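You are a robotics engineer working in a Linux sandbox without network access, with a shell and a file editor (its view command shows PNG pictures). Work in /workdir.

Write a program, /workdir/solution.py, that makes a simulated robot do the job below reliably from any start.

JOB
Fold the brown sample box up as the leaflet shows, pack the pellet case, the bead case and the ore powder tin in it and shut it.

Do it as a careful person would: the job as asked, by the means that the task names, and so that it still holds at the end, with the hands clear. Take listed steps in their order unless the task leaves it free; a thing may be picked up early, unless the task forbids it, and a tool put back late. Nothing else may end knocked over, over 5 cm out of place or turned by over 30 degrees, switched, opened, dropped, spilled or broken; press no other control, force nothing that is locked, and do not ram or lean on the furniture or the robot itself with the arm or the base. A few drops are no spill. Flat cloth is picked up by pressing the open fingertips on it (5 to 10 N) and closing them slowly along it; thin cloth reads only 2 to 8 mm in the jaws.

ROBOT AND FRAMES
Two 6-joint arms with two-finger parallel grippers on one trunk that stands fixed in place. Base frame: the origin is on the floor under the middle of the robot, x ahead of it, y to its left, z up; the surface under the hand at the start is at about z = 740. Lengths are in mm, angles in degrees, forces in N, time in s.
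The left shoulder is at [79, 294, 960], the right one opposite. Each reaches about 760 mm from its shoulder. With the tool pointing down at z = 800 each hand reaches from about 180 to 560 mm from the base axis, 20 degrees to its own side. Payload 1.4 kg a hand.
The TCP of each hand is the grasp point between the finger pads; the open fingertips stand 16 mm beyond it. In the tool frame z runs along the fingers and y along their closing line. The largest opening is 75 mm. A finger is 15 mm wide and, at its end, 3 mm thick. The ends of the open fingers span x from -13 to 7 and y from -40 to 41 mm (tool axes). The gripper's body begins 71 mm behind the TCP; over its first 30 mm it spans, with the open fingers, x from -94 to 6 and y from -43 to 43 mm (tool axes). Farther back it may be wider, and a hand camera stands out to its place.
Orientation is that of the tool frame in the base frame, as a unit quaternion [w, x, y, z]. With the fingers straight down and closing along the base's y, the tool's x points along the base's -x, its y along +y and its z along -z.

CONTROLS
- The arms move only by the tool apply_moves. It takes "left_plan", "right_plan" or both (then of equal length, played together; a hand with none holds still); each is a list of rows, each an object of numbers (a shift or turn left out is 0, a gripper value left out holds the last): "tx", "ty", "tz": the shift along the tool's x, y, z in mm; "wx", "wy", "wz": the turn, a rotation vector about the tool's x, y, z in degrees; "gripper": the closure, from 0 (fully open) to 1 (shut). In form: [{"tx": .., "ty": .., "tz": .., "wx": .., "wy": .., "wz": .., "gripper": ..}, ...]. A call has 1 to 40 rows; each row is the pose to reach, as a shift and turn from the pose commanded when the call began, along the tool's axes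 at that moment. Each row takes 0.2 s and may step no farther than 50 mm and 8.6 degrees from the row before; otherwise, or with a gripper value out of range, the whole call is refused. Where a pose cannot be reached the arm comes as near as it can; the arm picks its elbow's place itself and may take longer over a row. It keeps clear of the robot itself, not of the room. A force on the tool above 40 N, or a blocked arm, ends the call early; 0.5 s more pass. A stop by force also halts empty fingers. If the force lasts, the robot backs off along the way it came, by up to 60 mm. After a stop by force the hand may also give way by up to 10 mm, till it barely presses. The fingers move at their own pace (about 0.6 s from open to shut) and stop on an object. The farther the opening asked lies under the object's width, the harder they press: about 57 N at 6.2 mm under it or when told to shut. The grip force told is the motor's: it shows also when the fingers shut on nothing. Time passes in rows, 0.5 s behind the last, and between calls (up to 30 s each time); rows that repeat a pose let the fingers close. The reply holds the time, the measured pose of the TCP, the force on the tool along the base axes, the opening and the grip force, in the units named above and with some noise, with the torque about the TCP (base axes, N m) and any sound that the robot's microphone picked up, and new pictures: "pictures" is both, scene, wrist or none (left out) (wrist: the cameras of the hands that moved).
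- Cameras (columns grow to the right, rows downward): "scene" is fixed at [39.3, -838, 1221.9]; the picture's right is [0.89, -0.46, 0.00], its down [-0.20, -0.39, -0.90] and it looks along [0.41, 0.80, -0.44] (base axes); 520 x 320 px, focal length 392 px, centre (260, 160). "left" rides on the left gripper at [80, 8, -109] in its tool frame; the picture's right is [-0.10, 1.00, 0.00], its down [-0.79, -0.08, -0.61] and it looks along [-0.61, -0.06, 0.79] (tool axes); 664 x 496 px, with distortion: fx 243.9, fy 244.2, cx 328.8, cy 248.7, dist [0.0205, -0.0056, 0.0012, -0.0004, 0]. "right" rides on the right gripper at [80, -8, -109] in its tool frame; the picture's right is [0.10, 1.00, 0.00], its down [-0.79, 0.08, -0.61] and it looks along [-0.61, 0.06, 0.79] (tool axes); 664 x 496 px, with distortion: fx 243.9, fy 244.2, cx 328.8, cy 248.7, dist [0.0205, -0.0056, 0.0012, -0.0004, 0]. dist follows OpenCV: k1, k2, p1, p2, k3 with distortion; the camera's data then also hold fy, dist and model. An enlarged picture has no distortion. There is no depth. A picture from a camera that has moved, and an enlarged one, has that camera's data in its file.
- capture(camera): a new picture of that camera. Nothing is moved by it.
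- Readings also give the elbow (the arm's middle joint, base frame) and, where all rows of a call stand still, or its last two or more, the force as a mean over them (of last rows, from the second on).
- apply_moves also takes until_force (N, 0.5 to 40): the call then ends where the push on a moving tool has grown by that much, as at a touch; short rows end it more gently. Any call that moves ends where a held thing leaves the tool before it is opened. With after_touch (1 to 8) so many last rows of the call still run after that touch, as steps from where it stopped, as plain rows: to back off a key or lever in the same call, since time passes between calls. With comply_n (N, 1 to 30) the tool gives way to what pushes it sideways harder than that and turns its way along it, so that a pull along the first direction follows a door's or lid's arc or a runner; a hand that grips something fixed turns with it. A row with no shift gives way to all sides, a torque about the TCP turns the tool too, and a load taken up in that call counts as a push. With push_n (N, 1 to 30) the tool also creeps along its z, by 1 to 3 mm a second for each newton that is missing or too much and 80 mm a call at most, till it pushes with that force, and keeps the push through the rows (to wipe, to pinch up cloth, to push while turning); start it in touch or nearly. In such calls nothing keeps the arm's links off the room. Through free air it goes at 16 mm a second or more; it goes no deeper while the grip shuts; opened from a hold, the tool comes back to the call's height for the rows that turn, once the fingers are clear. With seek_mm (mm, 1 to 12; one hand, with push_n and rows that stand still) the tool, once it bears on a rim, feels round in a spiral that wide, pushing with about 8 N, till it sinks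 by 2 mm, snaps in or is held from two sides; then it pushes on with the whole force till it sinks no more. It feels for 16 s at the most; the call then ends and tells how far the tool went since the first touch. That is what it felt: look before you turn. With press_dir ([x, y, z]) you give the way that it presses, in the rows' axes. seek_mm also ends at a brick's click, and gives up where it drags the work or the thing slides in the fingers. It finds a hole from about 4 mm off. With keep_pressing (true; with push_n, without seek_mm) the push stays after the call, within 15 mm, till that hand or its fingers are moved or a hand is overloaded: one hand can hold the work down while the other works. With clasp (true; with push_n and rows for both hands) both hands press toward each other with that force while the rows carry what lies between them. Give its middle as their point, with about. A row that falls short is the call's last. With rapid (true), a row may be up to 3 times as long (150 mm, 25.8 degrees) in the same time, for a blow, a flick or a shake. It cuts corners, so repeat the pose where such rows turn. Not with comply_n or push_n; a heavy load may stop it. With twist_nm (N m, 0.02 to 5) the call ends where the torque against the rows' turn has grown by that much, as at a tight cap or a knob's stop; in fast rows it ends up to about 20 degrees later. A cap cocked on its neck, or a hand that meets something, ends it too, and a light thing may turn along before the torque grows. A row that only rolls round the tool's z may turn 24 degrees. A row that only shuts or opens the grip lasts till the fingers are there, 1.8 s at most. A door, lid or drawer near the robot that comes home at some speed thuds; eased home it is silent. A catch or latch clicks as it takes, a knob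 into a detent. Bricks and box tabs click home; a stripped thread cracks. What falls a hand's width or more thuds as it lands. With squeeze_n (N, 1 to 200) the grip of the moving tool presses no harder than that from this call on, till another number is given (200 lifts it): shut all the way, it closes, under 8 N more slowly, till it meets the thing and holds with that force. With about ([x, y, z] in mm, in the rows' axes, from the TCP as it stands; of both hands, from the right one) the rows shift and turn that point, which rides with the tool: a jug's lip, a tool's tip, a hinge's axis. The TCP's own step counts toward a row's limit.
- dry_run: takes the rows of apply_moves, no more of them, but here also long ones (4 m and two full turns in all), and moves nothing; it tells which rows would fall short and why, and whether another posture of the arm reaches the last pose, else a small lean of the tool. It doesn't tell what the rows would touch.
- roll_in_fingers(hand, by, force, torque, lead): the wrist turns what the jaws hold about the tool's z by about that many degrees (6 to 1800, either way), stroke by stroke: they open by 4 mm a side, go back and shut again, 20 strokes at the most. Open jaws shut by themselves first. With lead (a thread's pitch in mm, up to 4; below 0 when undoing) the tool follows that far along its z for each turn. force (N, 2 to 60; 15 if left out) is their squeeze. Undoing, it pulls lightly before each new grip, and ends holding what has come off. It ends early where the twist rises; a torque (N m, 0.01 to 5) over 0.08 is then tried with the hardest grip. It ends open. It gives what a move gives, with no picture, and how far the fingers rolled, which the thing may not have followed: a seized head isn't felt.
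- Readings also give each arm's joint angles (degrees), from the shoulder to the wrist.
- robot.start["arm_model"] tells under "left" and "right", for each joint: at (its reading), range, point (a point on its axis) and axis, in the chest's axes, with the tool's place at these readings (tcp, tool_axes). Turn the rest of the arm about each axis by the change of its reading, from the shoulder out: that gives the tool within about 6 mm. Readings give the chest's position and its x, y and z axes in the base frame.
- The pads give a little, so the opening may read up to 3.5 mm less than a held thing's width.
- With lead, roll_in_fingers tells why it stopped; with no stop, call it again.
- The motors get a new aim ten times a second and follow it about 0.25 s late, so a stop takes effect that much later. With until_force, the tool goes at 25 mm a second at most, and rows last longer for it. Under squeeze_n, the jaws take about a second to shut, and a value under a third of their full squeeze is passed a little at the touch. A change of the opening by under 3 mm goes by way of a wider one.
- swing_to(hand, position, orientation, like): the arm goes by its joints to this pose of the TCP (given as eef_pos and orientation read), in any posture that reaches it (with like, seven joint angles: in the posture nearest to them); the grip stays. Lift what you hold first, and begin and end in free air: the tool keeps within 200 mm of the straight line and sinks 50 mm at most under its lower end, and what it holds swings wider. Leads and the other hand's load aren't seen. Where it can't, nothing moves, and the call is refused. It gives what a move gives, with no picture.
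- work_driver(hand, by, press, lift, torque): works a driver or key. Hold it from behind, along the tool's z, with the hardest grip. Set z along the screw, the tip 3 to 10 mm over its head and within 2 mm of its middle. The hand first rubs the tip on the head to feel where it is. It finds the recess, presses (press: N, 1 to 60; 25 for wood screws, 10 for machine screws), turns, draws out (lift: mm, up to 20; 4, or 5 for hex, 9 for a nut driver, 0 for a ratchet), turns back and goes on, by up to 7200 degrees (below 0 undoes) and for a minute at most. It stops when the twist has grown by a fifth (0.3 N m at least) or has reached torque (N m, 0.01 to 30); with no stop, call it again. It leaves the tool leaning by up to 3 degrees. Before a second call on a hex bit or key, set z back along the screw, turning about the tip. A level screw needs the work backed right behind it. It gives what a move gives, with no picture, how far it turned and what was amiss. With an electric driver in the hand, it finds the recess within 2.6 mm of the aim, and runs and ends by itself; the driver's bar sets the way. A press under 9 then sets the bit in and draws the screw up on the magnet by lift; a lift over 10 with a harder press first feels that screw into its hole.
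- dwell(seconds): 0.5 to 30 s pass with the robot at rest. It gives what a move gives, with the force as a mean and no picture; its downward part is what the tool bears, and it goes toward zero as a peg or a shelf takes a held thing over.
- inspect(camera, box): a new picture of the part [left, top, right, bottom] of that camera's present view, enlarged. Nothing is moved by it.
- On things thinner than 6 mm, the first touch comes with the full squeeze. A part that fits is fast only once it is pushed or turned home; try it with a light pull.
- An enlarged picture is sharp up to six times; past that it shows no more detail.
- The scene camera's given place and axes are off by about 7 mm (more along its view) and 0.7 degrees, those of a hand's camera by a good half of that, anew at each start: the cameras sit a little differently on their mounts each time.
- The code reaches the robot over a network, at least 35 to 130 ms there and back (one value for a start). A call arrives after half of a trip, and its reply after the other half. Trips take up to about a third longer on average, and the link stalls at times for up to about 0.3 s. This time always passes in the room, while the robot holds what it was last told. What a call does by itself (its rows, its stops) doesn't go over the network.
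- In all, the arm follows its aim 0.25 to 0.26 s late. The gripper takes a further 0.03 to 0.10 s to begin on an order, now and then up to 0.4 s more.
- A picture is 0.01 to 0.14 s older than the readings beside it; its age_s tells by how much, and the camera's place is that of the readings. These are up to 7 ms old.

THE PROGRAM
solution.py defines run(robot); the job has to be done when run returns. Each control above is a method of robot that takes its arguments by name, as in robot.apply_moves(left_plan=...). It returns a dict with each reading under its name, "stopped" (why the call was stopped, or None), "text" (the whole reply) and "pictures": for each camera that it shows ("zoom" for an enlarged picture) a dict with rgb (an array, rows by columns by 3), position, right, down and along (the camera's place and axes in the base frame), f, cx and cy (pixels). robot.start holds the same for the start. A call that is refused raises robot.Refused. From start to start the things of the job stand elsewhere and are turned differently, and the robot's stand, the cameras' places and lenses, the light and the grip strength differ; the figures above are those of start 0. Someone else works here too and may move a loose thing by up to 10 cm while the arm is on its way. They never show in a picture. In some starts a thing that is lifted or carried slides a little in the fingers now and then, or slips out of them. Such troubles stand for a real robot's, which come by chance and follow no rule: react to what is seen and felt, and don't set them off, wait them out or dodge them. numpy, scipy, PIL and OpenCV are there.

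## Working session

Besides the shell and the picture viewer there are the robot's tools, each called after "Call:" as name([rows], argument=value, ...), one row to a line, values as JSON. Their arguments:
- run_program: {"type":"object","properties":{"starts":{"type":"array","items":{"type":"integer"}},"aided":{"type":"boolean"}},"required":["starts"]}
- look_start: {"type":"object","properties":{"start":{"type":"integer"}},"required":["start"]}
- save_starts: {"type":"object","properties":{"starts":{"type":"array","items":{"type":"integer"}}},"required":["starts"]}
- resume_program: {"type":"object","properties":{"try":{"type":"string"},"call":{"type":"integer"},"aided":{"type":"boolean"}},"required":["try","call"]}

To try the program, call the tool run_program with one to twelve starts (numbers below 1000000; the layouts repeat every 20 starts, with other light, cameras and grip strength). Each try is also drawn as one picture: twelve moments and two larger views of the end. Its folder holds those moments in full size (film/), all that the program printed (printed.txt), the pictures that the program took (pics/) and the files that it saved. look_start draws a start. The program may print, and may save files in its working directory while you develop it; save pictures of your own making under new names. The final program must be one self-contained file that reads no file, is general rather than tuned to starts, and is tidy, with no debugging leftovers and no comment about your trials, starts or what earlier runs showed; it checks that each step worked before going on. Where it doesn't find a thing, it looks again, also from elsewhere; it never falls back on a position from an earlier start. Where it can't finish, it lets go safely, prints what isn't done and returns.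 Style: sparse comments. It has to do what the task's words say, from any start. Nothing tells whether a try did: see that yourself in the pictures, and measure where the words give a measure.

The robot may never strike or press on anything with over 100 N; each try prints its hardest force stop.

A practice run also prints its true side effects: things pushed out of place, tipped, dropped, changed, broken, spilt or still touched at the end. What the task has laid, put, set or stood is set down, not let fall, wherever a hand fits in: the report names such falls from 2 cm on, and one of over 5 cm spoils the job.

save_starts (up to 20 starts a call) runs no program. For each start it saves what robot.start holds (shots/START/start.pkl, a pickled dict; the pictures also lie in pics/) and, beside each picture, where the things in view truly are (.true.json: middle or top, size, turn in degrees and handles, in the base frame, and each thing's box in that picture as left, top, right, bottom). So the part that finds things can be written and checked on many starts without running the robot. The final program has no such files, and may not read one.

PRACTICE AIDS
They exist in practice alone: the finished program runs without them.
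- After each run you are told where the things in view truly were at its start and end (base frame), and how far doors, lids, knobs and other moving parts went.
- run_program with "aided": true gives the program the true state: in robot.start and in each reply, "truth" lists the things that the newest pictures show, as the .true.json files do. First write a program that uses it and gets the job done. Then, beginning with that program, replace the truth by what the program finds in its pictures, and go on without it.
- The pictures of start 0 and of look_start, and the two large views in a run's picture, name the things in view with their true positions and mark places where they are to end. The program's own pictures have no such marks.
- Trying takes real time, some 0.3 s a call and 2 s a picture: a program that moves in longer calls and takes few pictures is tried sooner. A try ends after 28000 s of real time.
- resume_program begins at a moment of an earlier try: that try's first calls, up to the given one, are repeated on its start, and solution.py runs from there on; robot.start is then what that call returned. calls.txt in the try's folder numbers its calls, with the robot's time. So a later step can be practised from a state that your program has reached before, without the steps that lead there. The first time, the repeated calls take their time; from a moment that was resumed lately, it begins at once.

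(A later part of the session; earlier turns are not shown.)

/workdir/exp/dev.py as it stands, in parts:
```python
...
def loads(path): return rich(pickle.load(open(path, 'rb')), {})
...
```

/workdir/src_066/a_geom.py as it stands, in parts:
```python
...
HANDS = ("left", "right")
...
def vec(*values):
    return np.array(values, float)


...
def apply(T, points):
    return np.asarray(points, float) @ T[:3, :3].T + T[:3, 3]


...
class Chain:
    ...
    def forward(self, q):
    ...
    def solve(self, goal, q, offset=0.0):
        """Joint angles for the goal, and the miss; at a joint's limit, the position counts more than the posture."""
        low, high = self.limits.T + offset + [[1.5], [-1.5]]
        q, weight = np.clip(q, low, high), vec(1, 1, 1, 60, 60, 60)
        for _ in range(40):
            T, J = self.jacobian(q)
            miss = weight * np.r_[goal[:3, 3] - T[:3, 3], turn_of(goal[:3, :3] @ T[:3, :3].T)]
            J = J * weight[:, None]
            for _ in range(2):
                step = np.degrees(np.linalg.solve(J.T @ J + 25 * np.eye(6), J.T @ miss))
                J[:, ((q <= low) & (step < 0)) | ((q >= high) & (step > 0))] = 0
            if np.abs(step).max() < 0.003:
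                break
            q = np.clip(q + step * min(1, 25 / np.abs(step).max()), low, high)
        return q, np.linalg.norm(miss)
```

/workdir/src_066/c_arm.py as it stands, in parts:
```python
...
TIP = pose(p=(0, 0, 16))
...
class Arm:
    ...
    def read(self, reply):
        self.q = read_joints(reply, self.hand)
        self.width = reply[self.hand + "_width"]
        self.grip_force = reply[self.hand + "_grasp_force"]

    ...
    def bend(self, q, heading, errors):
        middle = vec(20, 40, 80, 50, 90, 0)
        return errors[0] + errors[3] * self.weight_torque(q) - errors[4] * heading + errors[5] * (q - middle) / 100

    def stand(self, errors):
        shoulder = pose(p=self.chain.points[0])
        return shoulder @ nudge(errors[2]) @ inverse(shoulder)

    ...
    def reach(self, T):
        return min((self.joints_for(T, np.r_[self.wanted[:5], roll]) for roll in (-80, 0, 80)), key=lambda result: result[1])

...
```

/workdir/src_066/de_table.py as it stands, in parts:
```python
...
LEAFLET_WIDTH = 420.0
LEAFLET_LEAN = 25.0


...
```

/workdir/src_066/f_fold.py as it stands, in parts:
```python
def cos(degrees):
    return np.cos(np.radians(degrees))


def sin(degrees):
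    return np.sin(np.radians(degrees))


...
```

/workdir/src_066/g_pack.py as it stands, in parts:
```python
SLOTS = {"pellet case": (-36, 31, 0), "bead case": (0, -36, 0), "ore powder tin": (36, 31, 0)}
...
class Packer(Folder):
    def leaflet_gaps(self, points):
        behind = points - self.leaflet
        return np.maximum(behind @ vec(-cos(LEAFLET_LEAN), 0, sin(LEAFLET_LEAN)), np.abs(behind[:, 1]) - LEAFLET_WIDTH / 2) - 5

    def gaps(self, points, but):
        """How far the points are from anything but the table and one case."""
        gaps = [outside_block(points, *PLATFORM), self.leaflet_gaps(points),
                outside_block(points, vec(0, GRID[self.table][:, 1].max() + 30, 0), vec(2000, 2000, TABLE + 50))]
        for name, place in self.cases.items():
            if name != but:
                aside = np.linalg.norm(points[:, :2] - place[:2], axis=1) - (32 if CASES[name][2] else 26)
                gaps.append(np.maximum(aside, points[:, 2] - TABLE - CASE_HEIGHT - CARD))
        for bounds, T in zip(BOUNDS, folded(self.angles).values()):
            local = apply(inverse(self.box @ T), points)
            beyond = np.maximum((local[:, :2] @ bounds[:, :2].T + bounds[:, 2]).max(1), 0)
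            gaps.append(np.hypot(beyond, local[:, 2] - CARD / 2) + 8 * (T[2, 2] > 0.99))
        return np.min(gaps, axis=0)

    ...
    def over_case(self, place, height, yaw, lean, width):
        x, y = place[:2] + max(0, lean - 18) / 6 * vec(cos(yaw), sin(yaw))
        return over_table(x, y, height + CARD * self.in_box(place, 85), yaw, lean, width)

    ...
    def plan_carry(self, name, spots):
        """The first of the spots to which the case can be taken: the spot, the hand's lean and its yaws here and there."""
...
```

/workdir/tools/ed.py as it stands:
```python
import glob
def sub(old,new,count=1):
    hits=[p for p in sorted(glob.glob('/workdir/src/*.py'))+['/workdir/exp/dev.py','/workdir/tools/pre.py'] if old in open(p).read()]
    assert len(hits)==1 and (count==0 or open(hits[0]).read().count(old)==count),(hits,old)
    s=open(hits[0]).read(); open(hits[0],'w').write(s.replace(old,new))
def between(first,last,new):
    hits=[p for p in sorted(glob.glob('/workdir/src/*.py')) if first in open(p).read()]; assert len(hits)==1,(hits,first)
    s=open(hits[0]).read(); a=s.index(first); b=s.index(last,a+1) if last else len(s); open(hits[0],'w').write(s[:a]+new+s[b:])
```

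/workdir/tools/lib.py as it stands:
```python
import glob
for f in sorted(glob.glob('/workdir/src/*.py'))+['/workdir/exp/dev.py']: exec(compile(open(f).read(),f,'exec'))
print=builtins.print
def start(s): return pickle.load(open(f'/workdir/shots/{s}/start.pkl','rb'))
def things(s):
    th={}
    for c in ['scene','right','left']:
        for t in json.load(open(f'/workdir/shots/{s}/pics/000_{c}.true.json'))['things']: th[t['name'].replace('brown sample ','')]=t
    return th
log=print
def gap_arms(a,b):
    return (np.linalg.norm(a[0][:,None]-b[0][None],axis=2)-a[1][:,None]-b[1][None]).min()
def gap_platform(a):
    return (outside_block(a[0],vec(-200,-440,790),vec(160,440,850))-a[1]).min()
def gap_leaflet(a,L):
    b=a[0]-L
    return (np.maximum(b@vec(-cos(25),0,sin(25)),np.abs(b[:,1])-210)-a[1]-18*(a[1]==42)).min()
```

```bash
cd /workdir && for s in 24 27 32 38 31; do echo "--- $s"; grep -n -B3 -A1 "PRINT While" runs/066_start$s/out.txt | cut -c1-290; done; grep -h "clear_room #" runs/066_start{21,37}/out.txt; grep -h ">>" runs/066_start*/out.txt | grep -v "hardest press of" | sed -E 's/#[0-9]+//; s/[0-9]+ N//; s/row [0-9]+//g' | cut -c1-150 | sort | uniq -c | sort -rn | head -30
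```

```text
--- 24
66-#379 t750 bead case [730.6 201.  -45. ] e [-3.4 -2. ] uv [323.2 299.5]
67-#383 t756 bead case [731.4 200.  -48. ] e [-2.6 -3. ] uv [324.  298.5]
68-   #384 draw_near:1539 >> stopped in row 14 (left hand): the force on the tool passed its limit at 40 N (the readings are from after the stop); th []
69:PRINT While packing the cases: an arm was held up.
70-== pack #386 t763 08:34:27 
71-#391 t770 bead case [733.  200.6 -46.5] e [-1.  -2.4] uv [325.6 299.1]
72-   #392 draw_near:1539 >> stopped in row 14 (left hand): the force on the tool passed its limit at 40 N (the readings are from after the stop); th []
73:PRINT While packing the cases: an arm was held up.
74-== pack #394 t776 08:34:41 
--- 27
9-#30 t57 pellet case [490.6 112.    0. ] e [-24.4  -2. ] uv [182.4 317.1]
10-#34 t63 bead case [420.   80.6  30. ] e [-21.   -1.4] uv [109.6 291.2]
11-   #39 carry:1578 >> stopped in row 10 (left hand): the force on the tool passed its limit at 40 N (the readings are from after the stop); th []
12:PRINT While making room: an arm was held up.
13-   #41 rise:941 >> stopped in row 5 (left hand): the force on the tool passed its limit at 40 N (the readings are from after the stop); the []
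--
15-   #43 rise:941 >> stopped in row 4 (left hand): the force on the tool passed its limit at 40 N (the readings are from after the stop); the []
16-== clear_room #43 t84 08:17:59 [ 529.5 -275.   740. ]
17-   #44 rise:941 >> stopped in row 2 (left hand): the force on the tool passed its limit at 40 N (the readings are from after the stop); the []
18:PRINT While making room: an arm was held up.
19-   #46 rise:941 >> stopped in row 4 (left hand): the force on the tool passed its limit at 40 N (the readings are from after the stop); the []
--
97-#504 t1019 ore powder tin [421.  -68.6   0. ] e [-20.   -6.6] uv [32.  30.1]
98-== shut_lid #504 t1019 08:39:28 
99-#518 t1059 measure_lid:1431 l [ 385.4 -101.6   -2.4] e [-22.6  -4.6  -0.4]  s0.86 d1.1 back=44 lid=18(34)
100:PRINT While shutting the lid: the lid is not shut.
101-== shut_lid #519 t1061 08:40:57 
--- 32
20-#101 t203 measure_panel:1177 r [ 382.9 -142.4   -1.8] e [-4.1 -0.4 -0.8]  s0.96 d2.3 FS=74(74)
21-#104 t207 measure_panel:1177 r [ 382.2 -145.8   -2. ] e [-4.8 -3.8 -1. ]  s0.96 d1.5 NS=3(1)
22-   #108 prise:1150 >> stopped in row 12 (right hand): the force on the tool passed its limit at 40 N (the readings are from after the stop); t []
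23:PRINT While raising the sides: an arm was held up.
24-== raise_sides #110 t219 08:21:35 
--- 38
59-#340 t698 bead case [ 400. -136.   39.] e [ 3. -1.] uv [  0.5 -33.3]
60-#343 t702 pack:1612 l [ 400.6 -101.6   -1.9] e [ 3.6 -0.6 -0.9]  s0.88 d1.2
61-#347 t708 ore powder tin [594.6 142.    0. ] e [ 0.6 -2. ] uv [186.  249.7]
62:PRINT While packing the cases: the left hand does not hold the ore powder tin.
63-== pack #352 t720 08:33:16 
--- 31
67-#391 t774 pellet case [372.6 -62.4   0. ] e [-10.4  -4.4] uv [-35.2  36.5]
68-#394 t780 pack:1612 l [405.8 -98.6  -0.9] e [-14.2  -7.6  -0.9]  s0.95 d1.2
69-#397 t784 bead case [490.  155.6 -18. ] e [-10.   -8.4] uv [ 80.2 255.4]
70:PRINT While packing the cases: the left hand does not hold the bead case.
71-== pack #402 t796 08:35:10 
== clear_room #20 t30 08:17:24 [ 504.5 -120.   740. ]
== clear_room #20 t29 08:16:29 [ 522.5 -130.   740. ]
      7     roll_over:1307 >>  ['heard: click, click']
      7     rise:941 >> stopped in  (left hand): the force on the tool passed its limit at  (the readings are from after the stop); the []
      3     roll_over:1305 >> stopped in  (left hand): the held thing left the tool; the commanded pose is now the measured one []
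      2     travel:1007 >> stopped in  (left hand): the arm was blocked (forearm on something outside); the commanded pose is now the measured ['the left fore
      2     roll_over:1306 >>  ['heard: click, click']
      2     roll_over:1305 >>  ['heard: click, click']
      2     draw_near:1539 >> stopped in  (left hand): the force on the tool passed its limit at  (the readings are from after the stop); th []
      1     travel:1007 >> stopped in  (left hand): the arm was blocked (forearm on something outside); the commanded pose is now the measured ["left hand out
      1     roll_over:1300 >>  ["left hand out of reach, approached as far as the arm can:  (: the arm would meet the robot's body; short by 9.0 mm and 4.0 de
      1     roll_over:1300 >>  ["left hand out of reach, approached as far as the arm can:  (: the arm would meet the robot's body; short by 9.0 mm and 3.0 de
      1     roll_over:1300 >>  ["left hand out of reach, approached as far as the arm can:  (: the arm would meet the robot's body; short by 7.0 mm and 2.0 de
      1     roll_over:1300 >>  ["left hand out of reach, approached as far as the arm can:  (: the arm would meet the robot's body; short by 16.0 mm and 3.0 d
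      1     roll_over:1300 >>  ["left hand out of reach, approached as far as the arm can:  (: the arm would meet the robot's body; short by 10.0 mm and 4.0 d
      1     roll_over:1300 >>  ["left hand out of reach, approached as far as the arm can:  (: the arm would meet the robot's body; short by 10.0 mm and 2.0 d
      1     prise:1150 >> stopped in  (right hand): the force on the tool passed its limit at  (the readings are from after the stop); t []
      1     carry:1579 >> stopped (left hand): the force on the tool passed its limit at  (the readings are from after the stop); the commande ['stopped (left
      1     carry:1578 >> stopped in  (left hand): the force on the tool passed its limit at  (the readings are from after the stop); th []
```

```bash
cd /workdir && grep -E "^#(39[3-9]|40[0-3]) " runs/066_start37/all.txt | cut -c1-170; grep -E "^(394|397|398|402|403) " runs/066_start37/joints.txt | cut -c1-150; ls runs/066_start37/film
```

```text
#393 t764 bead case [ 389.4 -132.4   37.5] e [16.4 -5.4] uv [  2.1 -36.3]
#394 t767 travel:1005 l [-11.1  59.9 149.1] e [-1.1 -0.1 -0.9] r0 F [-0.  0.  1.] w 0.0 g 0 ft [ 6. -4.  1.]
#396 t768 pack:1612 l [385.2 -96.2   2.6] e [15.2 -3.2 -0.4]  s0.88 d1.2
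#397 t773 travel:1005 l [ 67.8 235.6  90.2] e [-0.3 -0.3  0.2] r0 F [0. 0. 2.] w 74.9 g 0 ft [-1. -1. -0.]
#398 t775 travel:1007 l [145.9 240.2  86. ] e [0. 0. 0.] r0 F [0. 0. 0.] w 74.9 g 0 ft [ 8. -1. -0.]
#399 t777 loosen:1072 l [165.2 235.4 106.6] e [19.2 -4.8 20.6] r7 F [-2. -0. -4.] w 74.9 g 0 ft [-3.  1. -0.]
#399 t777 loosen:1072 r [ -45.4 -321.7  224.2] e [ 0.1  0.1 -1.1] r0 F [ 0. -0.  1.] w 74.9 g 0 ft [-2.  1. -1.]
#400 t778 rise:941 l [158.7 235.9 132.3] e [12.8 -4.3  2.3] r8 F [-2.  1.  2.] w 74.9 g 0 ft [ 6. -1.  0.]
#401 t779 travel:1004 l [ 94.5 239.4 131.4] e [12.7 -3.8  1.4] r3 F [-2.  1.  2.] w 74.9 g 0 ft [ 6. -0.  1.]
#402 t781 travel:1005 l [ 82.4 233.2  94.7] e [14.3 -2.7  4.7] r3 F [-2.  1. -0.] w 74.9 g 0 ft [ 5. -0.  0.]
#403 t783 travel:1007 l [179.  232.5  74.7] e [0. 0. 0.] r0 F [0. 0. 0.] w 74.9 g 0 ft [10. -2. -0.]
394 travel:1005 left 46.1 42.9 61.5 68.7 92.0 11.7 45.89 42.33 61.47 69.33 92.2 12.07 46.13 43.05 61.02 68.96 91.89 11.72 -1.0 -1.0 1.0 1.0 1.0 1.0 0.
397 travel:1005 left 14.9 31.4 97.0 46.8 60.0 -77.8 14.63 30.95 97.11 46.75 59.48 -78.12 14.87 31.67 96.66 47.12 59.79 -77.77 -1.0 -1.0 1.0 -1.0 -1.0 
398 travel:1007 left 11.4 70.0 28.2 92.1 59.5 -81.3 11.4 70.0 28.2 92.1 59.5 -81.3 11.4 70.0 28.2 92.1 59.5 -81.3 -1.0 1.0 -1.0 1.0 -0.79 1.0 0.0 0.0 
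402 travel:1005 left 14.8 31.3 96.6 44.2 59.9 -78.0 15.11 30.95 97.11 46.75 60.1 -77.42 14.87 31.67 96.66 47.12 59.79 -77.77 1.0 -1.0 1.0 -1.0 1.0 1.0
403 travel:1007 left 11.5 67.5 35.0 79.3 60.0 -81.6 11.5 67.5 35.0 79.3 60.0 -81.6 11.5 67.5 35.0 79.3 60.0 -81.6 -1.0 1.0 -1.0 1.0 -0.79 1.0 0.0 0.0 
00_0s.png
01_41s.png
02_83s.png
03_114s.png
04_144s.png
05_205s.png
06_260s.png
07_359s.png
08_449s.png
09_562s.png
10_778s.png
11_808s.png
```

View /workdir/runs/066_start37/film/10_778s.png

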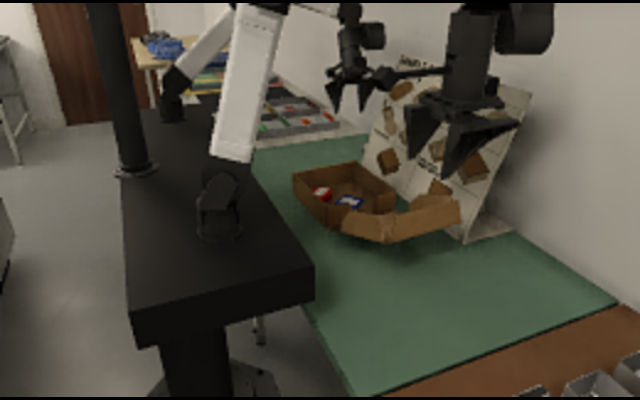

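```bash
cd /workdir && cat > /tmp/t.py <<'EOF'
exec(open('/workdir/tools/lib.py').read())
job=loads('/workdir/runs/066_start37/state_396.pkl'); a=job.arms['left']
print(job.leaflet, job.cases)
for q in ([11.4,70.0,28.2,92.1,59.5,-81.3],[11.5,67.5,35.0,79.3,60.0,-81.6]):
    q=vec(*q); T,P,A=a.chain.forward(q+a.bend(q,np.zeros(6),a.errors)); print(apply(a.stand(a.errors),P), (T@TIP)[:3,3], job.leaflet_gaps(a.chain.forward(q)[1]))
plan=job.plan_carry('ore powder tin',[apply(job.box,SLOTS['ore powder tin'])]); print(plan)
for h in (90,6):
    w=job.over_case(job.cases['ore powder tin'],h,plan[2],plan[1],75); q,m=a.reach(w.T); print(q,m,a.chain.forward(q)[1][2:],job.leaflet_gaps(a.chain.forward(q)[1]))
print(a.chain.limits)
EOF
python3 /tmp/t.py
```

```text
[ 522.5 -130.   740. ] {'pellet case': array([349. , -62.4,   0. ]), 'bead case': array([ 389.4, -132.4,   37.5]), 'ore powder tin': array([592.6, 144.6,   0. ])}
[[  59.3  300.1  918.5]
 [  77.8  295.8  959.9]
 [ 319.2  245.  1053.9]
 [ 565.   193.9 1078. ]
 [ 597.1  188.  1000.7]
 [ 552.3  179.8  973.6]] [518.3 151.1 815.1] [489.9 489.4 307.2 112.5 107.4  98.6]
[[  59.3  300.1  918.5]
 [  77.8  295.8  959.9]
 [ 314.8  245.3 1064.5]
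 [ 561.7  193.7 1069.6]
 [ 604.4  185.5  997.9]
 [ 564.   176.8  964.7]] [551.4 145.  802.9] [489.9 489.4 315.5 112.2 104.8  95.6]
(array([419.7, -63.6, 740. ]), 30, np.float64(-88.27300749593527), np.float64(46.694705070313006))
[ 10.7  75.1  17.1  82.7  59.3 -81.6] 2.9384730535160295 [[ 330.1  248.9 1027.8]
 [ 572.9  202.8 1078.5]
 [ 618.   194.3 1008.3]
 [ 578.6  183.5  974.5]] [489.9 489.4 291.  117.8 109.3  98.5]
[ 10.8  82.5  20.8  74.2  59.3 -82.4] 0.0005912274803134839 [[336.6 247.3 994. ]
 [584.4 200.  996. ]
 [626.3 192.  923.8]
 [585.5 181.5 891.7]] [489.9 489.4 270.8 115.  107.   96.5]
[[-148.  173.]
 [ -88.  118.]
 [   2.  175.]
 [ -88.   88.]
 [   2.  178.]
 [-118.  118.]]
```

```bash
cd /workdir && grep -E "^(3[7-9]|4[0-9]) " runs/066_start27/joints.txt | grep left | cut -d' ' -f1,2,4-9,16-21 ; grep -E "^#(38|39|4[0-2]) " runs/066_start27/all.txt | grep " l " | cut -c1-150; echo; grep -E "^(38[2-4]|39[0-2]|40[0-2]) " runs/066_start24/joints.txt | grep left | cut -d' ' -f1,2,4-9,16-21;  grep -E "^#(384|392|40[0-5]) " runs/066_start24/all.txt | cut -c1-150; echo; grep -E "^#(50[5-9]|51[0-6]) " runs/066_start27/all.txt | cut -c1-150
```

```text
37 carry:1571 23.8 69.9 35.8 55.1 76.3 -44.6 23.65 71.33 33.29 57.19 75.98 -44.74
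38 carry:1575 23.8 73.4 37.1 52.6 76.1 -44.8 23.66 72.81 36.99 52.03 75.98 -44.73
39 carry:1578 23.7 71.1 27.2 70.0 75.9 -44.8 23.7 71.1 27.2 70.0 75.9 -44.8
40 loosen:1072 23.9 70.3 28.6 71.6 75.9 -44.9 23.93 71.1 27.2 69.97 75.99 -44.8
41 rise:941 23.9 69.7 30.2 68.9 75.9 -44.8 23.9 69.7 30.2 68.9 75.9 -44.8
42 rise:941 23.7 70.4 27.8 70.1 75.9 -44.6 23.7 70.4 27.8 70.1 75.9 -44.6
43 rise:941 23.7 70.0 27.4 71.5 75.9 -44.4 23.7 70.0 27.4 71.5 75.9 -44.4
44 rise:941 23.7 72.8 27.4 71.9 75.9 -44.2 23.7 72.8 27.4 71.9 75.9 -44.2
45 loosen:1072 23.8 71.8 27.7 71.5 75.9 -44.1 23.71 72.8 27.39 71.87 75.89 -44.21
46 rise:941 23.7 72.9 28.1 70.2 75.8 -44.1 23.7 72.9 28.1 70.2 75.8 -44.1
47 rise:941 23.8 68.9 29.7 68.3 75.9 -43.8 23.8 68.9 29.7 68.3 75.9 -43.8
48 rise:941 23.7 68.9 26.1 70.9 75.9 -43.6 23.7 68.9 26.1 70.9 75.9 -43.6
49 rise:941 23.6 67.5 26.5 72.6 75.9 -43.5 23.71 69.45 24.01 72.46 75.87 -43.61
#38 t75 carry:1575 l [237.5 265.4  -0.7] e [-5.5  0.1 -5.7] r1 F [ 1. -1. -3.] w 48.4 g 30 ft [ 4. -3.  4.]
#39 t78 carry:1578 l [216.2 277.2  61.5] e [0. 0. 0.] r0 F [0. 0. 0.] w 62.3 g 0 ft [ 8. -2.  0.]
#40 t80 loosen:1072 l [206.  283.9  61.6] e [-10.1   6.8   0.1] r2 F [ 1. -0.  3.] w 75.0 g 0 ft [-13.   6.  -3.]
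#41 t81 rise:941 l [212.8 279.8  60.7] e [0. 0. 0.] r0 F [0. 0. 0.] w 75.0 g 0 ft [ 3.  1. -1.]
#42 t83 rise:941 l [215.4 278.6  65.1] e [0. 0. 0.] r0 F [0. 0. 0.] w 75.0 g 0 ft [ 1. -2. -1.]

384 draw_near:1539 9.5 65.4 64.1 5.5 91.1 -1.9 9.5 65.4 64.1 5.5 91.1 -1.9
392 draw_near:1539 9.5 65.0 64.6 7.0 91.0 -2.0 9.5 65.0 64.6 7.0 91.0 -2.0
400 travel:1004 12.0 33.2 109.0 -14.0 93.9 0.0 11.95 32.88 110.0 -14.98 93.98 0.12
401 travel:1005 17.0 35.3 102.4 -6.0 94.2 0.7 16.94 35.6 101.94 -5.82 94.12 0.69
402 travel:1007 13.4 62.0 52.5 16.9 91.5 -1.9 13.39 62.01 52.93 16.64 91.51 -1.75
#384 t759 draw_near:1539 l [280.4 299.3   6.8] e [0. 0. 0.] r0 F [0. 0. 0.] w 13.9 g 0 ft [ 0. -0. -0.]
#392 t773 draw_near:1539 l [273.5 300.1   4.1] e [0. 0. 0.] r0 F [0. 0. 0.] w 0.0 g 38 ft [ 2. -1. -1.]
#400 t785 travel:1004 l [177.5 299.1  90.5] e [2.4 0.5 0.5] r0 F [-1.  0.  2.] w 0.0 g 23 ft [ 4.  0. -0.]
#401 t787 travel:1005 l [174.3 252.2  90.6] e [-1.   1.6  0.6] r0 F [ 0.  0. -1.] w 0.0 g 24 ft [-2.  1.  1.]
#402 t788 travel:1007 l [297.8 248.7  92.7] e [ 0.6 -2.3  2.7] r0 F [ 1. -0. -1.] w 0.0 g 24 ft [-8.  1.  2.]
#404 t790 bead case [704.2 151.8  39. ] e [-0.8 -3.2] uv [297.  250.2]
#405 t796 draw_near:1539 l [162.  296.3  86.2] e [-0.6 -1.6 -3.8] r1 F [-1.  0.  3.] w 0.0 g 24 ft [-1. -1. -1.]

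#505 t1022 travel:1005 l [25.6 84.8 90.1] e [-2.4 -1.5  0.1] r1 F [ 1. -0. -3.] w 40.0 g 0 ft [ 1. -1. -0.]
#506 t1025 hold_front:1379 l [27.7 85.  39.7] e [-0.3 -1.3  0.7] r0 F [ 1. -0. -3.] w 8.7 g 51 ft [ 0. -1.  2.]
#507 t1026 push_lid_over:1406 l [26.6 84.4 38.4] e [-1.4 -1.9 -0.6] r0 F [ 1. -0. -9.] w 8.7 g 50 ft [ 5. -3.  8.]
#508 t1031 push_lid_over:1409 r [  27.  -337.7  156.9] e [ 7.  -4.1 -6.9] r6 F [-2. -0.  3.] w 0.0 g 39 ft [-4.  7.  0.]
#509 t1034 push_lid_over:1410 r [   8.7 -280.5   69.7] e [-11.3   8.2   5.8] r3 F [ 2. -1. -1.] w 0.0 g 39 ft [ 3. -5. -2.]
#510 t1039 push_lid_over:1411 r [ 19.4 -52.  208.8] e [-0.6  1.  18.2] r3 F [ 5.  6. -5.] w 0.0 g 39 ft [ 3. -2. -1.]
#511 t1042 push_lid_over:1412 l [27.1 81.6 53.2] e [-0.9  0.2 -2.7] r0 F [-0. -0.  1.] w 28.2 g 0 ft [ 2. -0.  1.]
#512 t1044 push_lid_over:1414 r [ 17.   26.2 160.7] e [-3.   5.  21.8] r3 F [ 4.  5. -6.] w 0.0 g 40 ft [ 0. -1.  2.]
#513 t1046 push_lid_over:1415 l [ 29.  126.7  99.1] e [ 1.  -0.6 -0.9] r0 F [-0.  1.  0.] w 0.0 g 37 ft [ 3. -1. -2.]
#514 t1048 push_lid_over:1417 r [ 14.3  44.4 127.4] e [-5.7  5.8 20.2] r3 F [ 4.  3. -4.] w 0.0 g 39 ft [ 2. -2.  1.]
#515 t1053 push_lid_over:1426 r [ 17.8   5.5 177.9] e [-2.2  4.5 16.6] r3 F [ 3.  2. -2.] w 0.0 g 40 ft [ 0.  0. -1.]
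#516 t1058 measure_lid:1430 l [ -9.   60.3 150.3] e [1.  0.3 0.3] r0 F [-0.  0.  0.] w 0.0 g 38 ft [-3.  3. -1.]
#516 t1058 measure_lid:1430 r [ -37.3 -317.   235.9] e [-1.3  4.9 10.9] r3 F [  1.  -3. -12.] w 74.7 g 0 ft [-3.  2. -2.]
```

```bash
cd /workdir && for f in runs/06[3-6]_start*/all.txt; do grep -H -B1 -A1 "draw_near" $f | grep -v ">>" | sed 's/runs.//; s/.all.txt//' | cut -c1-140; done; grep -E "^#(50[0-4]|49[0-9]|48[0-9]|47[0-9]) " runs/066_start27/all.txt | grep " r " | cut -c1-150; grep ">>" runs/066_start27/out.txt | tail -3 | cut -c1-200;  grep -E " r \[" runs/066_start27/all.txt | grep -E "raise_back|tour|measure_panel|stand_up" | grep " F " | cut -c1-100 | sed -n '1~6p'
```

```text
063_start13-#447 t892 ore powder tin [245.4 130.    0. ] e [-7.6 -2. ] uv [-152.7  222.3]
063_start13:#448 t897 draw_near:1413 l [-126.4  199.    88.4] e [ 1.  -4.3 -1.6] r0 F [ 1. -0.  3.] w 0.0 g 3 ft [-2.  1. -2.]
063_start13-#450 t898 ore powder tin [267.  111.4   0. ] e [-7.  -3.6] uv [-130.4  204.5]
064_start19-#389 t786 ore powder tin [631.6 -10.6   0. ] e [4.6 5.4] uv [216.  100.1]
064_start19:#390 t794 draw_near:1462 l [ 16.6 154.5  87.7] e [-1.  -0.2 -2.3] r1 F [-1.  0.  3.] w 0.0 g 3 ft [-1.  1. -1.]
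064_start19-#392 t795 ore powder tin [443.4  45.4   0. ] e [6.4 1.4] uv [ 26.2 150.3]
064_start26-#419 t856 ore powder tin [243.4 233.4   0. ] e [-12.6  -0.6] uv [-126.4  336.2]
064_start26:#420 t862 draw_near:1462 l [-84.  328.9  88.6] e [ 1.  -2.3 -1.4] r1 F [1. 0. 2.] w 0.0 g 3 ft [-1. -0. -2.]
064_start26-#422 t863 ore powder tin [279.6 230.    0. ] e [-12.4   0. ] uv [-90.4 331.4]
065_start19-#347 t696 ore powder tin [630.6  -9.    0. ] e [3.6 7. ] uv [225.3  95.7]
065_start19:#348 t704 draw_near:1509 l [ 29.9 152.5  86. ] e [ 0.2 -2.2 -4. ] r1 F [-1.  1.  3.] w 0.0 g 44 ft [-1.  1. -2.]
065_start19-#350 t705 ore powder tin [448.  45.   0.] e [5. 2.] uv [ 42.7 149.7]
065_start26-#379 t765 ore powder tin [243.2 234.6   0. ] e [-12.8   0.6] uv [-120.9  338.3]
065_start26:#380 t770 draw_near:1509 l [-78.3 329.1  86.1] e [ 1.1 -2.3 -3.9] r1 F [1. 0. 4.] w 0.0 g 4 ft [-1.  0. -1.]
065_start26-#382 t771 ore powder tin [281.6 230.    0. ] e [-12.4   1. ] uv [-82.8 331.6]
065_start5-#528 t1066 bead case [698.6 159.4  22.5] e [ 3.6 13.4] uv [291.7 254.9]
065_start5:#529 t1072 draw_near:1509 l [161.9 295.4  86.8] e [-1.3 -0.6 -3.2] r0 F [-1.  0.  3.] w 0.0 g 43 ft [ 0. -0. -2.]
065_start5-#531 t1073 bead case [580.6 196.2  24. ] e [ 3.6 11.2] uv [173.8 292.2]
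066_start24-#369 t728 bead case [732.4 200.  -48. ] e [-1.6 -3. ] uv [325.  298.5]
066_start24:#370 t735 draw_near:1539 l [162.5 299.2  86.4] e [-0.1  1.3 -3.6] r0 F [-2.  0.  4.] w 0.0 g 42 ft [ 0.  0. -2.]
066_start24-#372 t736 bead case [732.  201.6 -43.5] e [-2.  -1.4] uv [324.6 300.1]
--
066_start24-#376 t742 bead case [729.4 200.6 -46.5] e [-4.6 -2.4] uv [322.  299.1]
066_start24:#377 t749 draw_near:1539 l [160.7 297.6  88. ] e [-2.  -0.3 -2. ] r0 F [-2.  0.  4.] w 0.0 g 42 ft [ 1. -0. -2.]
066_start24-#379 t750 bead case [730.6 201.  -45. ] e [-3.4 -2. ] uv [323.2 299.5]
--
066_start24-#383 t756 bead case [731.4 200.  -48. ] e [-2.6 -3. ] uv [324.  298.5]
066_start24:#384 t759 draw_near:1539 l [280.4 299.3   6.8] e [0. 0. 0.] r0 F [0. 0. 0.] w 13.9 g 0 ft [ 0. -0. -0.]
066_start24-PRINT While packing the cases: an arm was held up.
--
066_start24-#391 t770 bead case [733.  200.6 -46.5] e [-1.  -2.4] uv [325.6 299.1]
066_start24:#392 t773 draw_near:1539 l [273.5 300.1   4.1] e [0. 0. 0.] r0 F [0. 0. 0.] w 0.0 g 38 ft [ 2. -1. -1.]
066_start24-PRINT While packing the cases: an arm was held up.
--
066_start24-#404 t790 bead case [704.2 151.8  39. ] e [-0.8 -3.2] uv [297.  250.2]
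066_start24:#405 t796 draw_near:1539 l [162.  296.3  86.2] e [-0.6 -1.6 -3.8] r1 F [-1.  0.  3.] w 0.0 g 24 ft [-1. -1. -1.]
066_start24-#407 t797 bead case [585.6 195.8  40.5] e [-0.4 -2.2] uv [178.2 293.8]
066_start33-#406 t794 ore powder tin [247.  130.4   0. ] e [-6.  -1.6] uv [-136.3  227.7]
066_start33:#407 t798 draw_near:1539 l [-112.4  207.7   89. ] e [ 0.9  0.3 -1. ] r0 F [ 1. -1.  3.] w 0.0 g 29 ft [ 1.  0. -0.]
066_start33-#409 t799 ore powder tin [269. 112.   0.] e [-5. -2.] uv [-114.2  209.3]
   #48 rise:941 >> stopped in row 4 (left hand): the force on the tool passed its limit at 40 N (the readings are from after the stop); the []
   #72 carry:1579 >> stopped (left hand): the force on the tool passed its limit at 40 N (the readings are from after the stop); the commande ['stopped (left hand): the force on the tool passed its li
   #284 roll_over:1307 >>  ['heard: click, click']
#101 t207 tour:946 r [   1.7 -219.8   89.9] e [ 1.7  0.2 -0.1] r0 F [ 0. -1. -3.] w 74.7 g 0 ft [0. 
#145 t291 measure_panel:1176 r [111.4   1.9  72.9] e [-0.   1.9  0.9] r0 F [ 0. -0. -1.] w 74.4 g 0 
#302 t601 measure_panel:1176 r [   1.2 -335.6   72.5] e [1.2 1.4 0.5] r0 F [0. 0. 0.] w 74.4 g 0 ft 
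#361 t717 measure_panel:1176 r [ 106.1 -241.3   72. ] e [ 0.5 -0.3 -0. ] r0 F [-0. -0.  1.] w 74.1 g
#421 t841 measure_panel:1176 r [-105.  -241.4   73. ] e [ 0.6 -0.4  1. ] r0 F [ 0. -0. -1.] w 74.1 g
#441 t896 raise_back:1369 r [ -35.3 -321.9  224.9] e [ 0.9  1.  -0.1] r0 F [-0.  0. -1.] w 74.7 g 0 
```

```bash
cd /workdir && grep -E "^(441|50[89]|510|516|52[0-9]) " runs/066_start27/joints.txt | grep right | cut -d' ' -f1,2,4-21 ; for s in 38 40 22 33; do grep "push_lid_over:1409" runs/066_start$s/joints.txt | cut -d' ' -f1,2,4-21; done; grep -E "^ *(508|509|72) " runs/066_start27/calls.txt | cut -c1-300; grep -E "^#(7[0-4]) " runs/066_start27/all.txt | cut -c1-150
```

```text
441 raise_back:1369 -18.2 18.6 81.1 74.6 91.9 -19.5 -18.59 19.19 80.74 74.92 91.44 -19.81 -18.35 18.47 81.19 74.55 91.75 -19.46
508 push_lid_over:1409 -41.0 51.5 64.4 84.1 36.0 -35.4 -41.39 52.27 64.14 87.17 35.34 -35.61 -41.15 51.55 64.59 86.8 35.65 -35.26
509 push_lid_over:1410 -36.3 56.7 81.4 67.6 33.4 -32.5 -36.16 56.93 79.56 65.61 33.25 -32.42 -36.4 57.65 79.11 65.98 33.56 -32.77
510 push_lid_over:1411 1.2 12.7 110.6 28.8 43.5 32.3 2.04 12.71 113.14 25.1 45.5 30.89 1.6 13.37 112.64 25.42 45.52 30.47
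516 measure_lid:1430 -18.9 20.5 76.7 79.7 90.0 -19.2 -18.59 19.19 80.74 74.91 92.06 -19.81 -18.35 18.47 81.19 74.54 91.75 -19.46
520 measure_lid:1430 -18.3 18.9 80.7 74.8 92.0 -19.7 -18.11 17.75 81.64 74.18 92.06 -19.81 -18.35 18.47 81.19 74.55 91.75 -19.46
526 push_lid_over:1409 -34.3 33.0 74.7 85.2 36.3 -24.3 -34.74 33.52 74.53 86.9 35.2 -24.15 -34.5 32.8 74.98 86.53 35.51 -23.8
527 push_lid_over:1410 -28.9 32.0 99.6 55.1 34.3 -14.0 -28.55 31.44 99.91 54.14 33.6 -13.64 -28.79 32.16 99.46 54.51 33.91 -13.99
528 push_lid_over:1411 1.2 11.1 115.1 24.3 45.3 32.3 1.53 10.36 116.21 23.11 46.06 32.66 1.09 11.02 115.71 23.44 46.07 32.24
381 push_lid_over:1409 -41.6 50.7 67.3 86.5 34.0 -34.8 -41.85 51.52 66.47 87.09 33.25 -35.04 -41.61 50.8 66.92 86.72 33.56 -34.69
364 push_lid_over:1409 -40.3 50.3 67.7 86.9 35.9 -30.9 -40.77 51.11 67.52 87.11 35.25 -31.24 -40.53 50.39 67.97 86.74 35.56 -30.89
386 push_lid_over:1409 -43.1 43.9 74.6 86.8 36.0 -34.8 -43.41 44.65 74.03 87.13 35.39 -34.84 -43.17 43.93 74.48 86.76 35.7 -34.49
428 push_lid_over:1409 -42.7 50.3 69.1 86.9 35.5 -30.4 -42.98 51.27 68.59 87.16 35.12 -30.74 -42.74 50.55 69.04 86.79 35.43 -30.39
72 144.8 s dwell
508 1030.8 s apply_moves
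509 1034.0 s apply_moves
#70 t141 carry:1575 l [237.  266.5   0.3] e [-6.   1.2 -4.7] r1 F [ 0. -0. -2.] w 48.4 g 29 ft [ 5. -2.  5.]
#71 t144 carry:1578 l [214.6 279.9  65.4] e [-28.4  14.5 -31.6] r6 F [-4.  4. 25.] w 62.3 g 0 ft [-33.  14.  -9.]
#73 t145 bead case [551.6  65.6  19.5] e [-17.4  -2.4] uv [239.7 266.2]
#74 t147 travel:1004 l [110.9 290.5  68. ] e [-29.2  17.3 -29. ] r9 F [ 3. -1.  5.] w 62.3 g 0 ft [ 6. -3. -0.]
```

```bash
cd /workdir && cat > /tmp/t.py <<'EOF'
exec(open('/workdir/tools/lib.py').read())
for d in sorted(glob.glob('/workdir/runs/06[56]_start*')):
    st=sorted(glob.glob(d+'/state_*.pkl'),key=lambda f:int(f.split('_')[-1][:-4]))[-1]
    job=loads(st); out=[]
    if not os.path.exists(d+'/joints.txt'): continue
    L=[l.split() for l in open(d+'/joints.txt')]
    for h in HANDS:
        a=job.arms[h]; R=np.array([l[3:21] for l in L if l[2]==h],float); N=[l[1] for l in L if l[2]==h]
        k=R[:,9]>86.5; m=R[:,14].argmin()
        out.append(f'{h[0]} bend4 {a.bend(vec(0,50,65,86,40,0),np.zeros(6),a.errors)[3]:.1f} q4max {R[:,3].max()} n{k.sum()} J3min {R[m,14]:.0f}/{R[m,2]:.0f} {N[m]}')
    print(d[-11:],*out)
EOF
python3 /tmp/t.py
```

```text
065_start10 l bend4 0.7 q4max 81.1 n0 J3min 10/18 travel:999 r bend4 0.9 q4max 87.1 n1 J3min 62/62 push_lid_over:1395
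065_start15 l bend4 2.4 q4max 77.2 n0 J3min 13/21 carry:1548 r bend4 3.4 q4max 85.8 n1 J3min 54/56 prise:1150
065_start16 l bend4 -1.4 q4max 79.6 n0 J3min 34/34 carry:1548 r bend4 -1.0 q4max 87.7 n1 J3min 68/68 push_lid_over:1395
065_start19 l bend4 -0.2 q4max 77.1 n0 J3min 14/16 carry:1548 r bend4 -5.1 q4max 87.9 n1 J3min 51/51 prise:1150
065_start23 l bend4 -8.4 q4max 81.5 n0 J3min 16/16 hold_side:1193 r bend4 -0.4 q4max 89.4 n0 J3min 43/44 prise:1150
065_start26 l bend4 1.9 q4max 75.9 n0 J3min 40/40 carry:1548 r bend4 0.7 q4max 87.1 n2 J3min 63/62 push_lid_over:1395
065_start34 l bend4 1.1 q4max 70.2 n0 J3min 13/21 travel:999 r bend4 1.1 q4max 87.9 n3 J3min 52/54 prise:1150
/065_start5 l bend4 0.1 q4max 80.5 n0 J3min 14/18 hold_side:1192 r bend4 -4.7 q4max 87.7 n2 J3min 32/33 prise:1150
/065_start8 l bend4 1.0 q4max 66.7 n0 J3min 63/63 tour:938 r bend4 1.3 q4max 73.1 n0 J3min 53/53 prise:1150
/065_start9 l bend4 1.8 q4max 79.4 n0 J3min 51/52 tour:938 r bend4 -5.7 q4max 83.1 n0 J3min 89/89 tour:938
066_start21 l bend4 1.0 q4max 65.0 n0 J3min 58/57 slide:1042 r bend4 -1.5 q4max 84.9 n0 J3min 70/71 prise:1160
066_start22 l bend4 -0.7 q4max 76.2 n0 J3min 13/17 travel:1007 r bend4 0.4 q4max 87.3 n1 J3min 61/61 prise:1160
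066_start24 l bend4 -0.6 q4max 85.1 n1 J3min 13/16 travel:1007 r bend4 -1.3 q4max 88.0 n1 J3min 36/36 prise:1160
066_start27 l bend4 3.6 q4max 74.8 n0 J3min 12/26 carry:1578 r bend4 4.6 q4max 85.6 n2 J3min 65/64 push_lid_over:1409
066_start28 l bend4 1.2 q4max 77.8 n0 J3min 16/18 carry:1578 r bend4 1.3 q4max 87.2 n1 J3min 38/38 prise:1160
066_start29 l bend4 2.8 q4max 74.0 n0 J3min 32/32 carry:1578 r bend4 -5.9 q4max 87.5 n1 J3min 59/58 prise:1160
066_start31 l bend4 0.6 q4max 73.0 n0 J3min 13/23 carry:1578 r bend4 3.1 q4max 86.6 n1 J3min 53/53 straddle:1127
066_start32 l bend4 -1.3 q4max 81.3 n0 J3min 17/19 carry:1578 r bend4 0.8 q4max 87.1 n1 J3min 55/55 prise:1160
066_start33 l bend4 -0.4 q4max 67.0 n0 J3min 52/53 travel:1007 r bend4 0.3 q4max 87.5 n1 J3min 69/69 push_lid_over:1409
066_start37 l bend4 -5.2 q4max 92.1 n4 J3min 26/33 rise:941 r bend4 -3.7 q4max 87.6 n0 J3min 69/69 prise:1160
066_start38 l bend4 -2.6 q4max 80.3 n1 J3min 13/17 travel:1007 r bend4 -1.3 q4max 87.9 n1 J3min 59/60 prise:1160
066_start40 l bend4 -2.1 q4max 74.0 n0 J3min 13/15 travel:1007 r bend4 -1.4 q4max 87.8 n1 J3min 53/53 prise:1160
```

```bash
cd /workdir && PYTHONPATH=tools python3 - <<'EOF'
from ed import *
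sub('''        low, high = self.limits.T + offset + [[1.5], [-1.5]]
''','''        low, high = self.limits[:, 0] + np.maximum(offset, -1) + 1.5, self.limits[:, 1] + np.minimum(offset, 1) - 1.5
        low[2] += 31  # with a straighter elbow, friction reads as a large force
''')
between('    def leaflet_gaps(self, points):','    def gaps(self','''    def rear_gaps(self, points):
        """How far the points are from the leaflet and from the wall behind it."""
        behind = points - self.leaflet
        leaflet = np.maximum(behind @ vec(-cos(LEAFLET_LEAN), 0, sin(LEAFLET_LEAN)), np.abs(behind[:, 1]) - LEAFLET_WIDTH / 2)
        return np.minimum(leaflet - 5, LEAFLET_DEPTH - behind[:, 0])

''')
sub('self.leaflet_gaps(','self.rear_gaps(',2)
sub('LEAFLET_LEAN = 25.0\n','LEAFLET_DEPTH = 140.0\nLEAFLET_LEAN = 25.0\n')
EOF
sed -i "s/    return (np.maximum(b@vec(-cos(25),0,sin(25)),np.abs(b\[:,1\])-210)-a/    return (np.minimum(155-b[:,0],np.maximum(b@vec(-cos(25),0,sin(25)),np.abs(b[:,1])-210))-a/" tools/lib.py; tail -1 tools/lib.py
(for x in 340 350; do python3 tools/pre.py 1 raise_sides fold_front $x 0 0 | tail -1; done > /tmp/a.txt 2>&1 & for x in 360 370; do python3 tools/pre.py 1 raise_sides raise_lid_rim $x 0 0 | tail -1; done > /tmp/b.txt 2>&1; wait); cat /tmp/a.txt /tmp/b.txt
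```

```text
    return (np.minimum(155-b[:,0],np.maximum(b@vec(-cos(25),0,sin(25)),np.abs(b[:,1])-210))-a[1]-18*(a[1]==42)).min()
   near side stand_up>measure_panel:98 platform 17; near side prise>straddle:50 cmd-platform 6; near side prise>straddle:49 platform 7; near side stand_up>prise:71 cmd-platform -6; near side stand_up>prise:71 platform 7; near fron fold_ears>rise:49 platform 18; near fron fold_ears:170 platform 22; fold_front>roll_over:222 cmd-platform 14; fold_front>roll_over:222 platform 19
   far side prise>straddle:50 leaflet 6; far side stand_up>prise:71 leaflet 6; near side prise>straddle:50 cmd-platform 16; near side prise>straddle:49 platform 17; near side stand_up>prise:71 cmd-platform 4; near side stand_up>prise:71 platform 17; far fold_ears>hold_side:129 leaflet 5; far fold_ears>release_side:143 leaflet 8; far release_side>rise:49 leaflet 8; far fold_front>hold_side:129 leaflet 5
   far side prise>straddle:50 leaflet -4; far side stand_up>prise:71 leaflet -4; near side stand_up>prise:71 cmd-platform 13; far fold_ears>hold_side:129 leaflet -4; far fold_ears>release_side:143 leaflet -1; far release_side>rise:49 leaflet -1; far fold_front>hold_side:129 leaflet -4; far wing prise>straddle:50 leaflet -1; far wing stand_up>prise:71 leaflet -1; near wing stand_up>prise:71 cmd-platform 18
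   far side prise>straddle:50 leaflet -13; far side stand_up>prise:71 leaflet -13; far back  fold_ears>fold_ear:156 leaflet 1; far fold_ears>hold_side:129 leaflet -13; far front fold_ears>fold_ear:156 leaflet 0; far fold_ears>release_side:143 leaflet -10; far release_side>rise:49 leaflet -10; far fold_front>hold_side:129 leaflet -13; fold_front>raise_front:186 leaflet 0; far wing prise>straddle:50 leaflet -10; far wing stand_up>prise:71 leaflet -10
```

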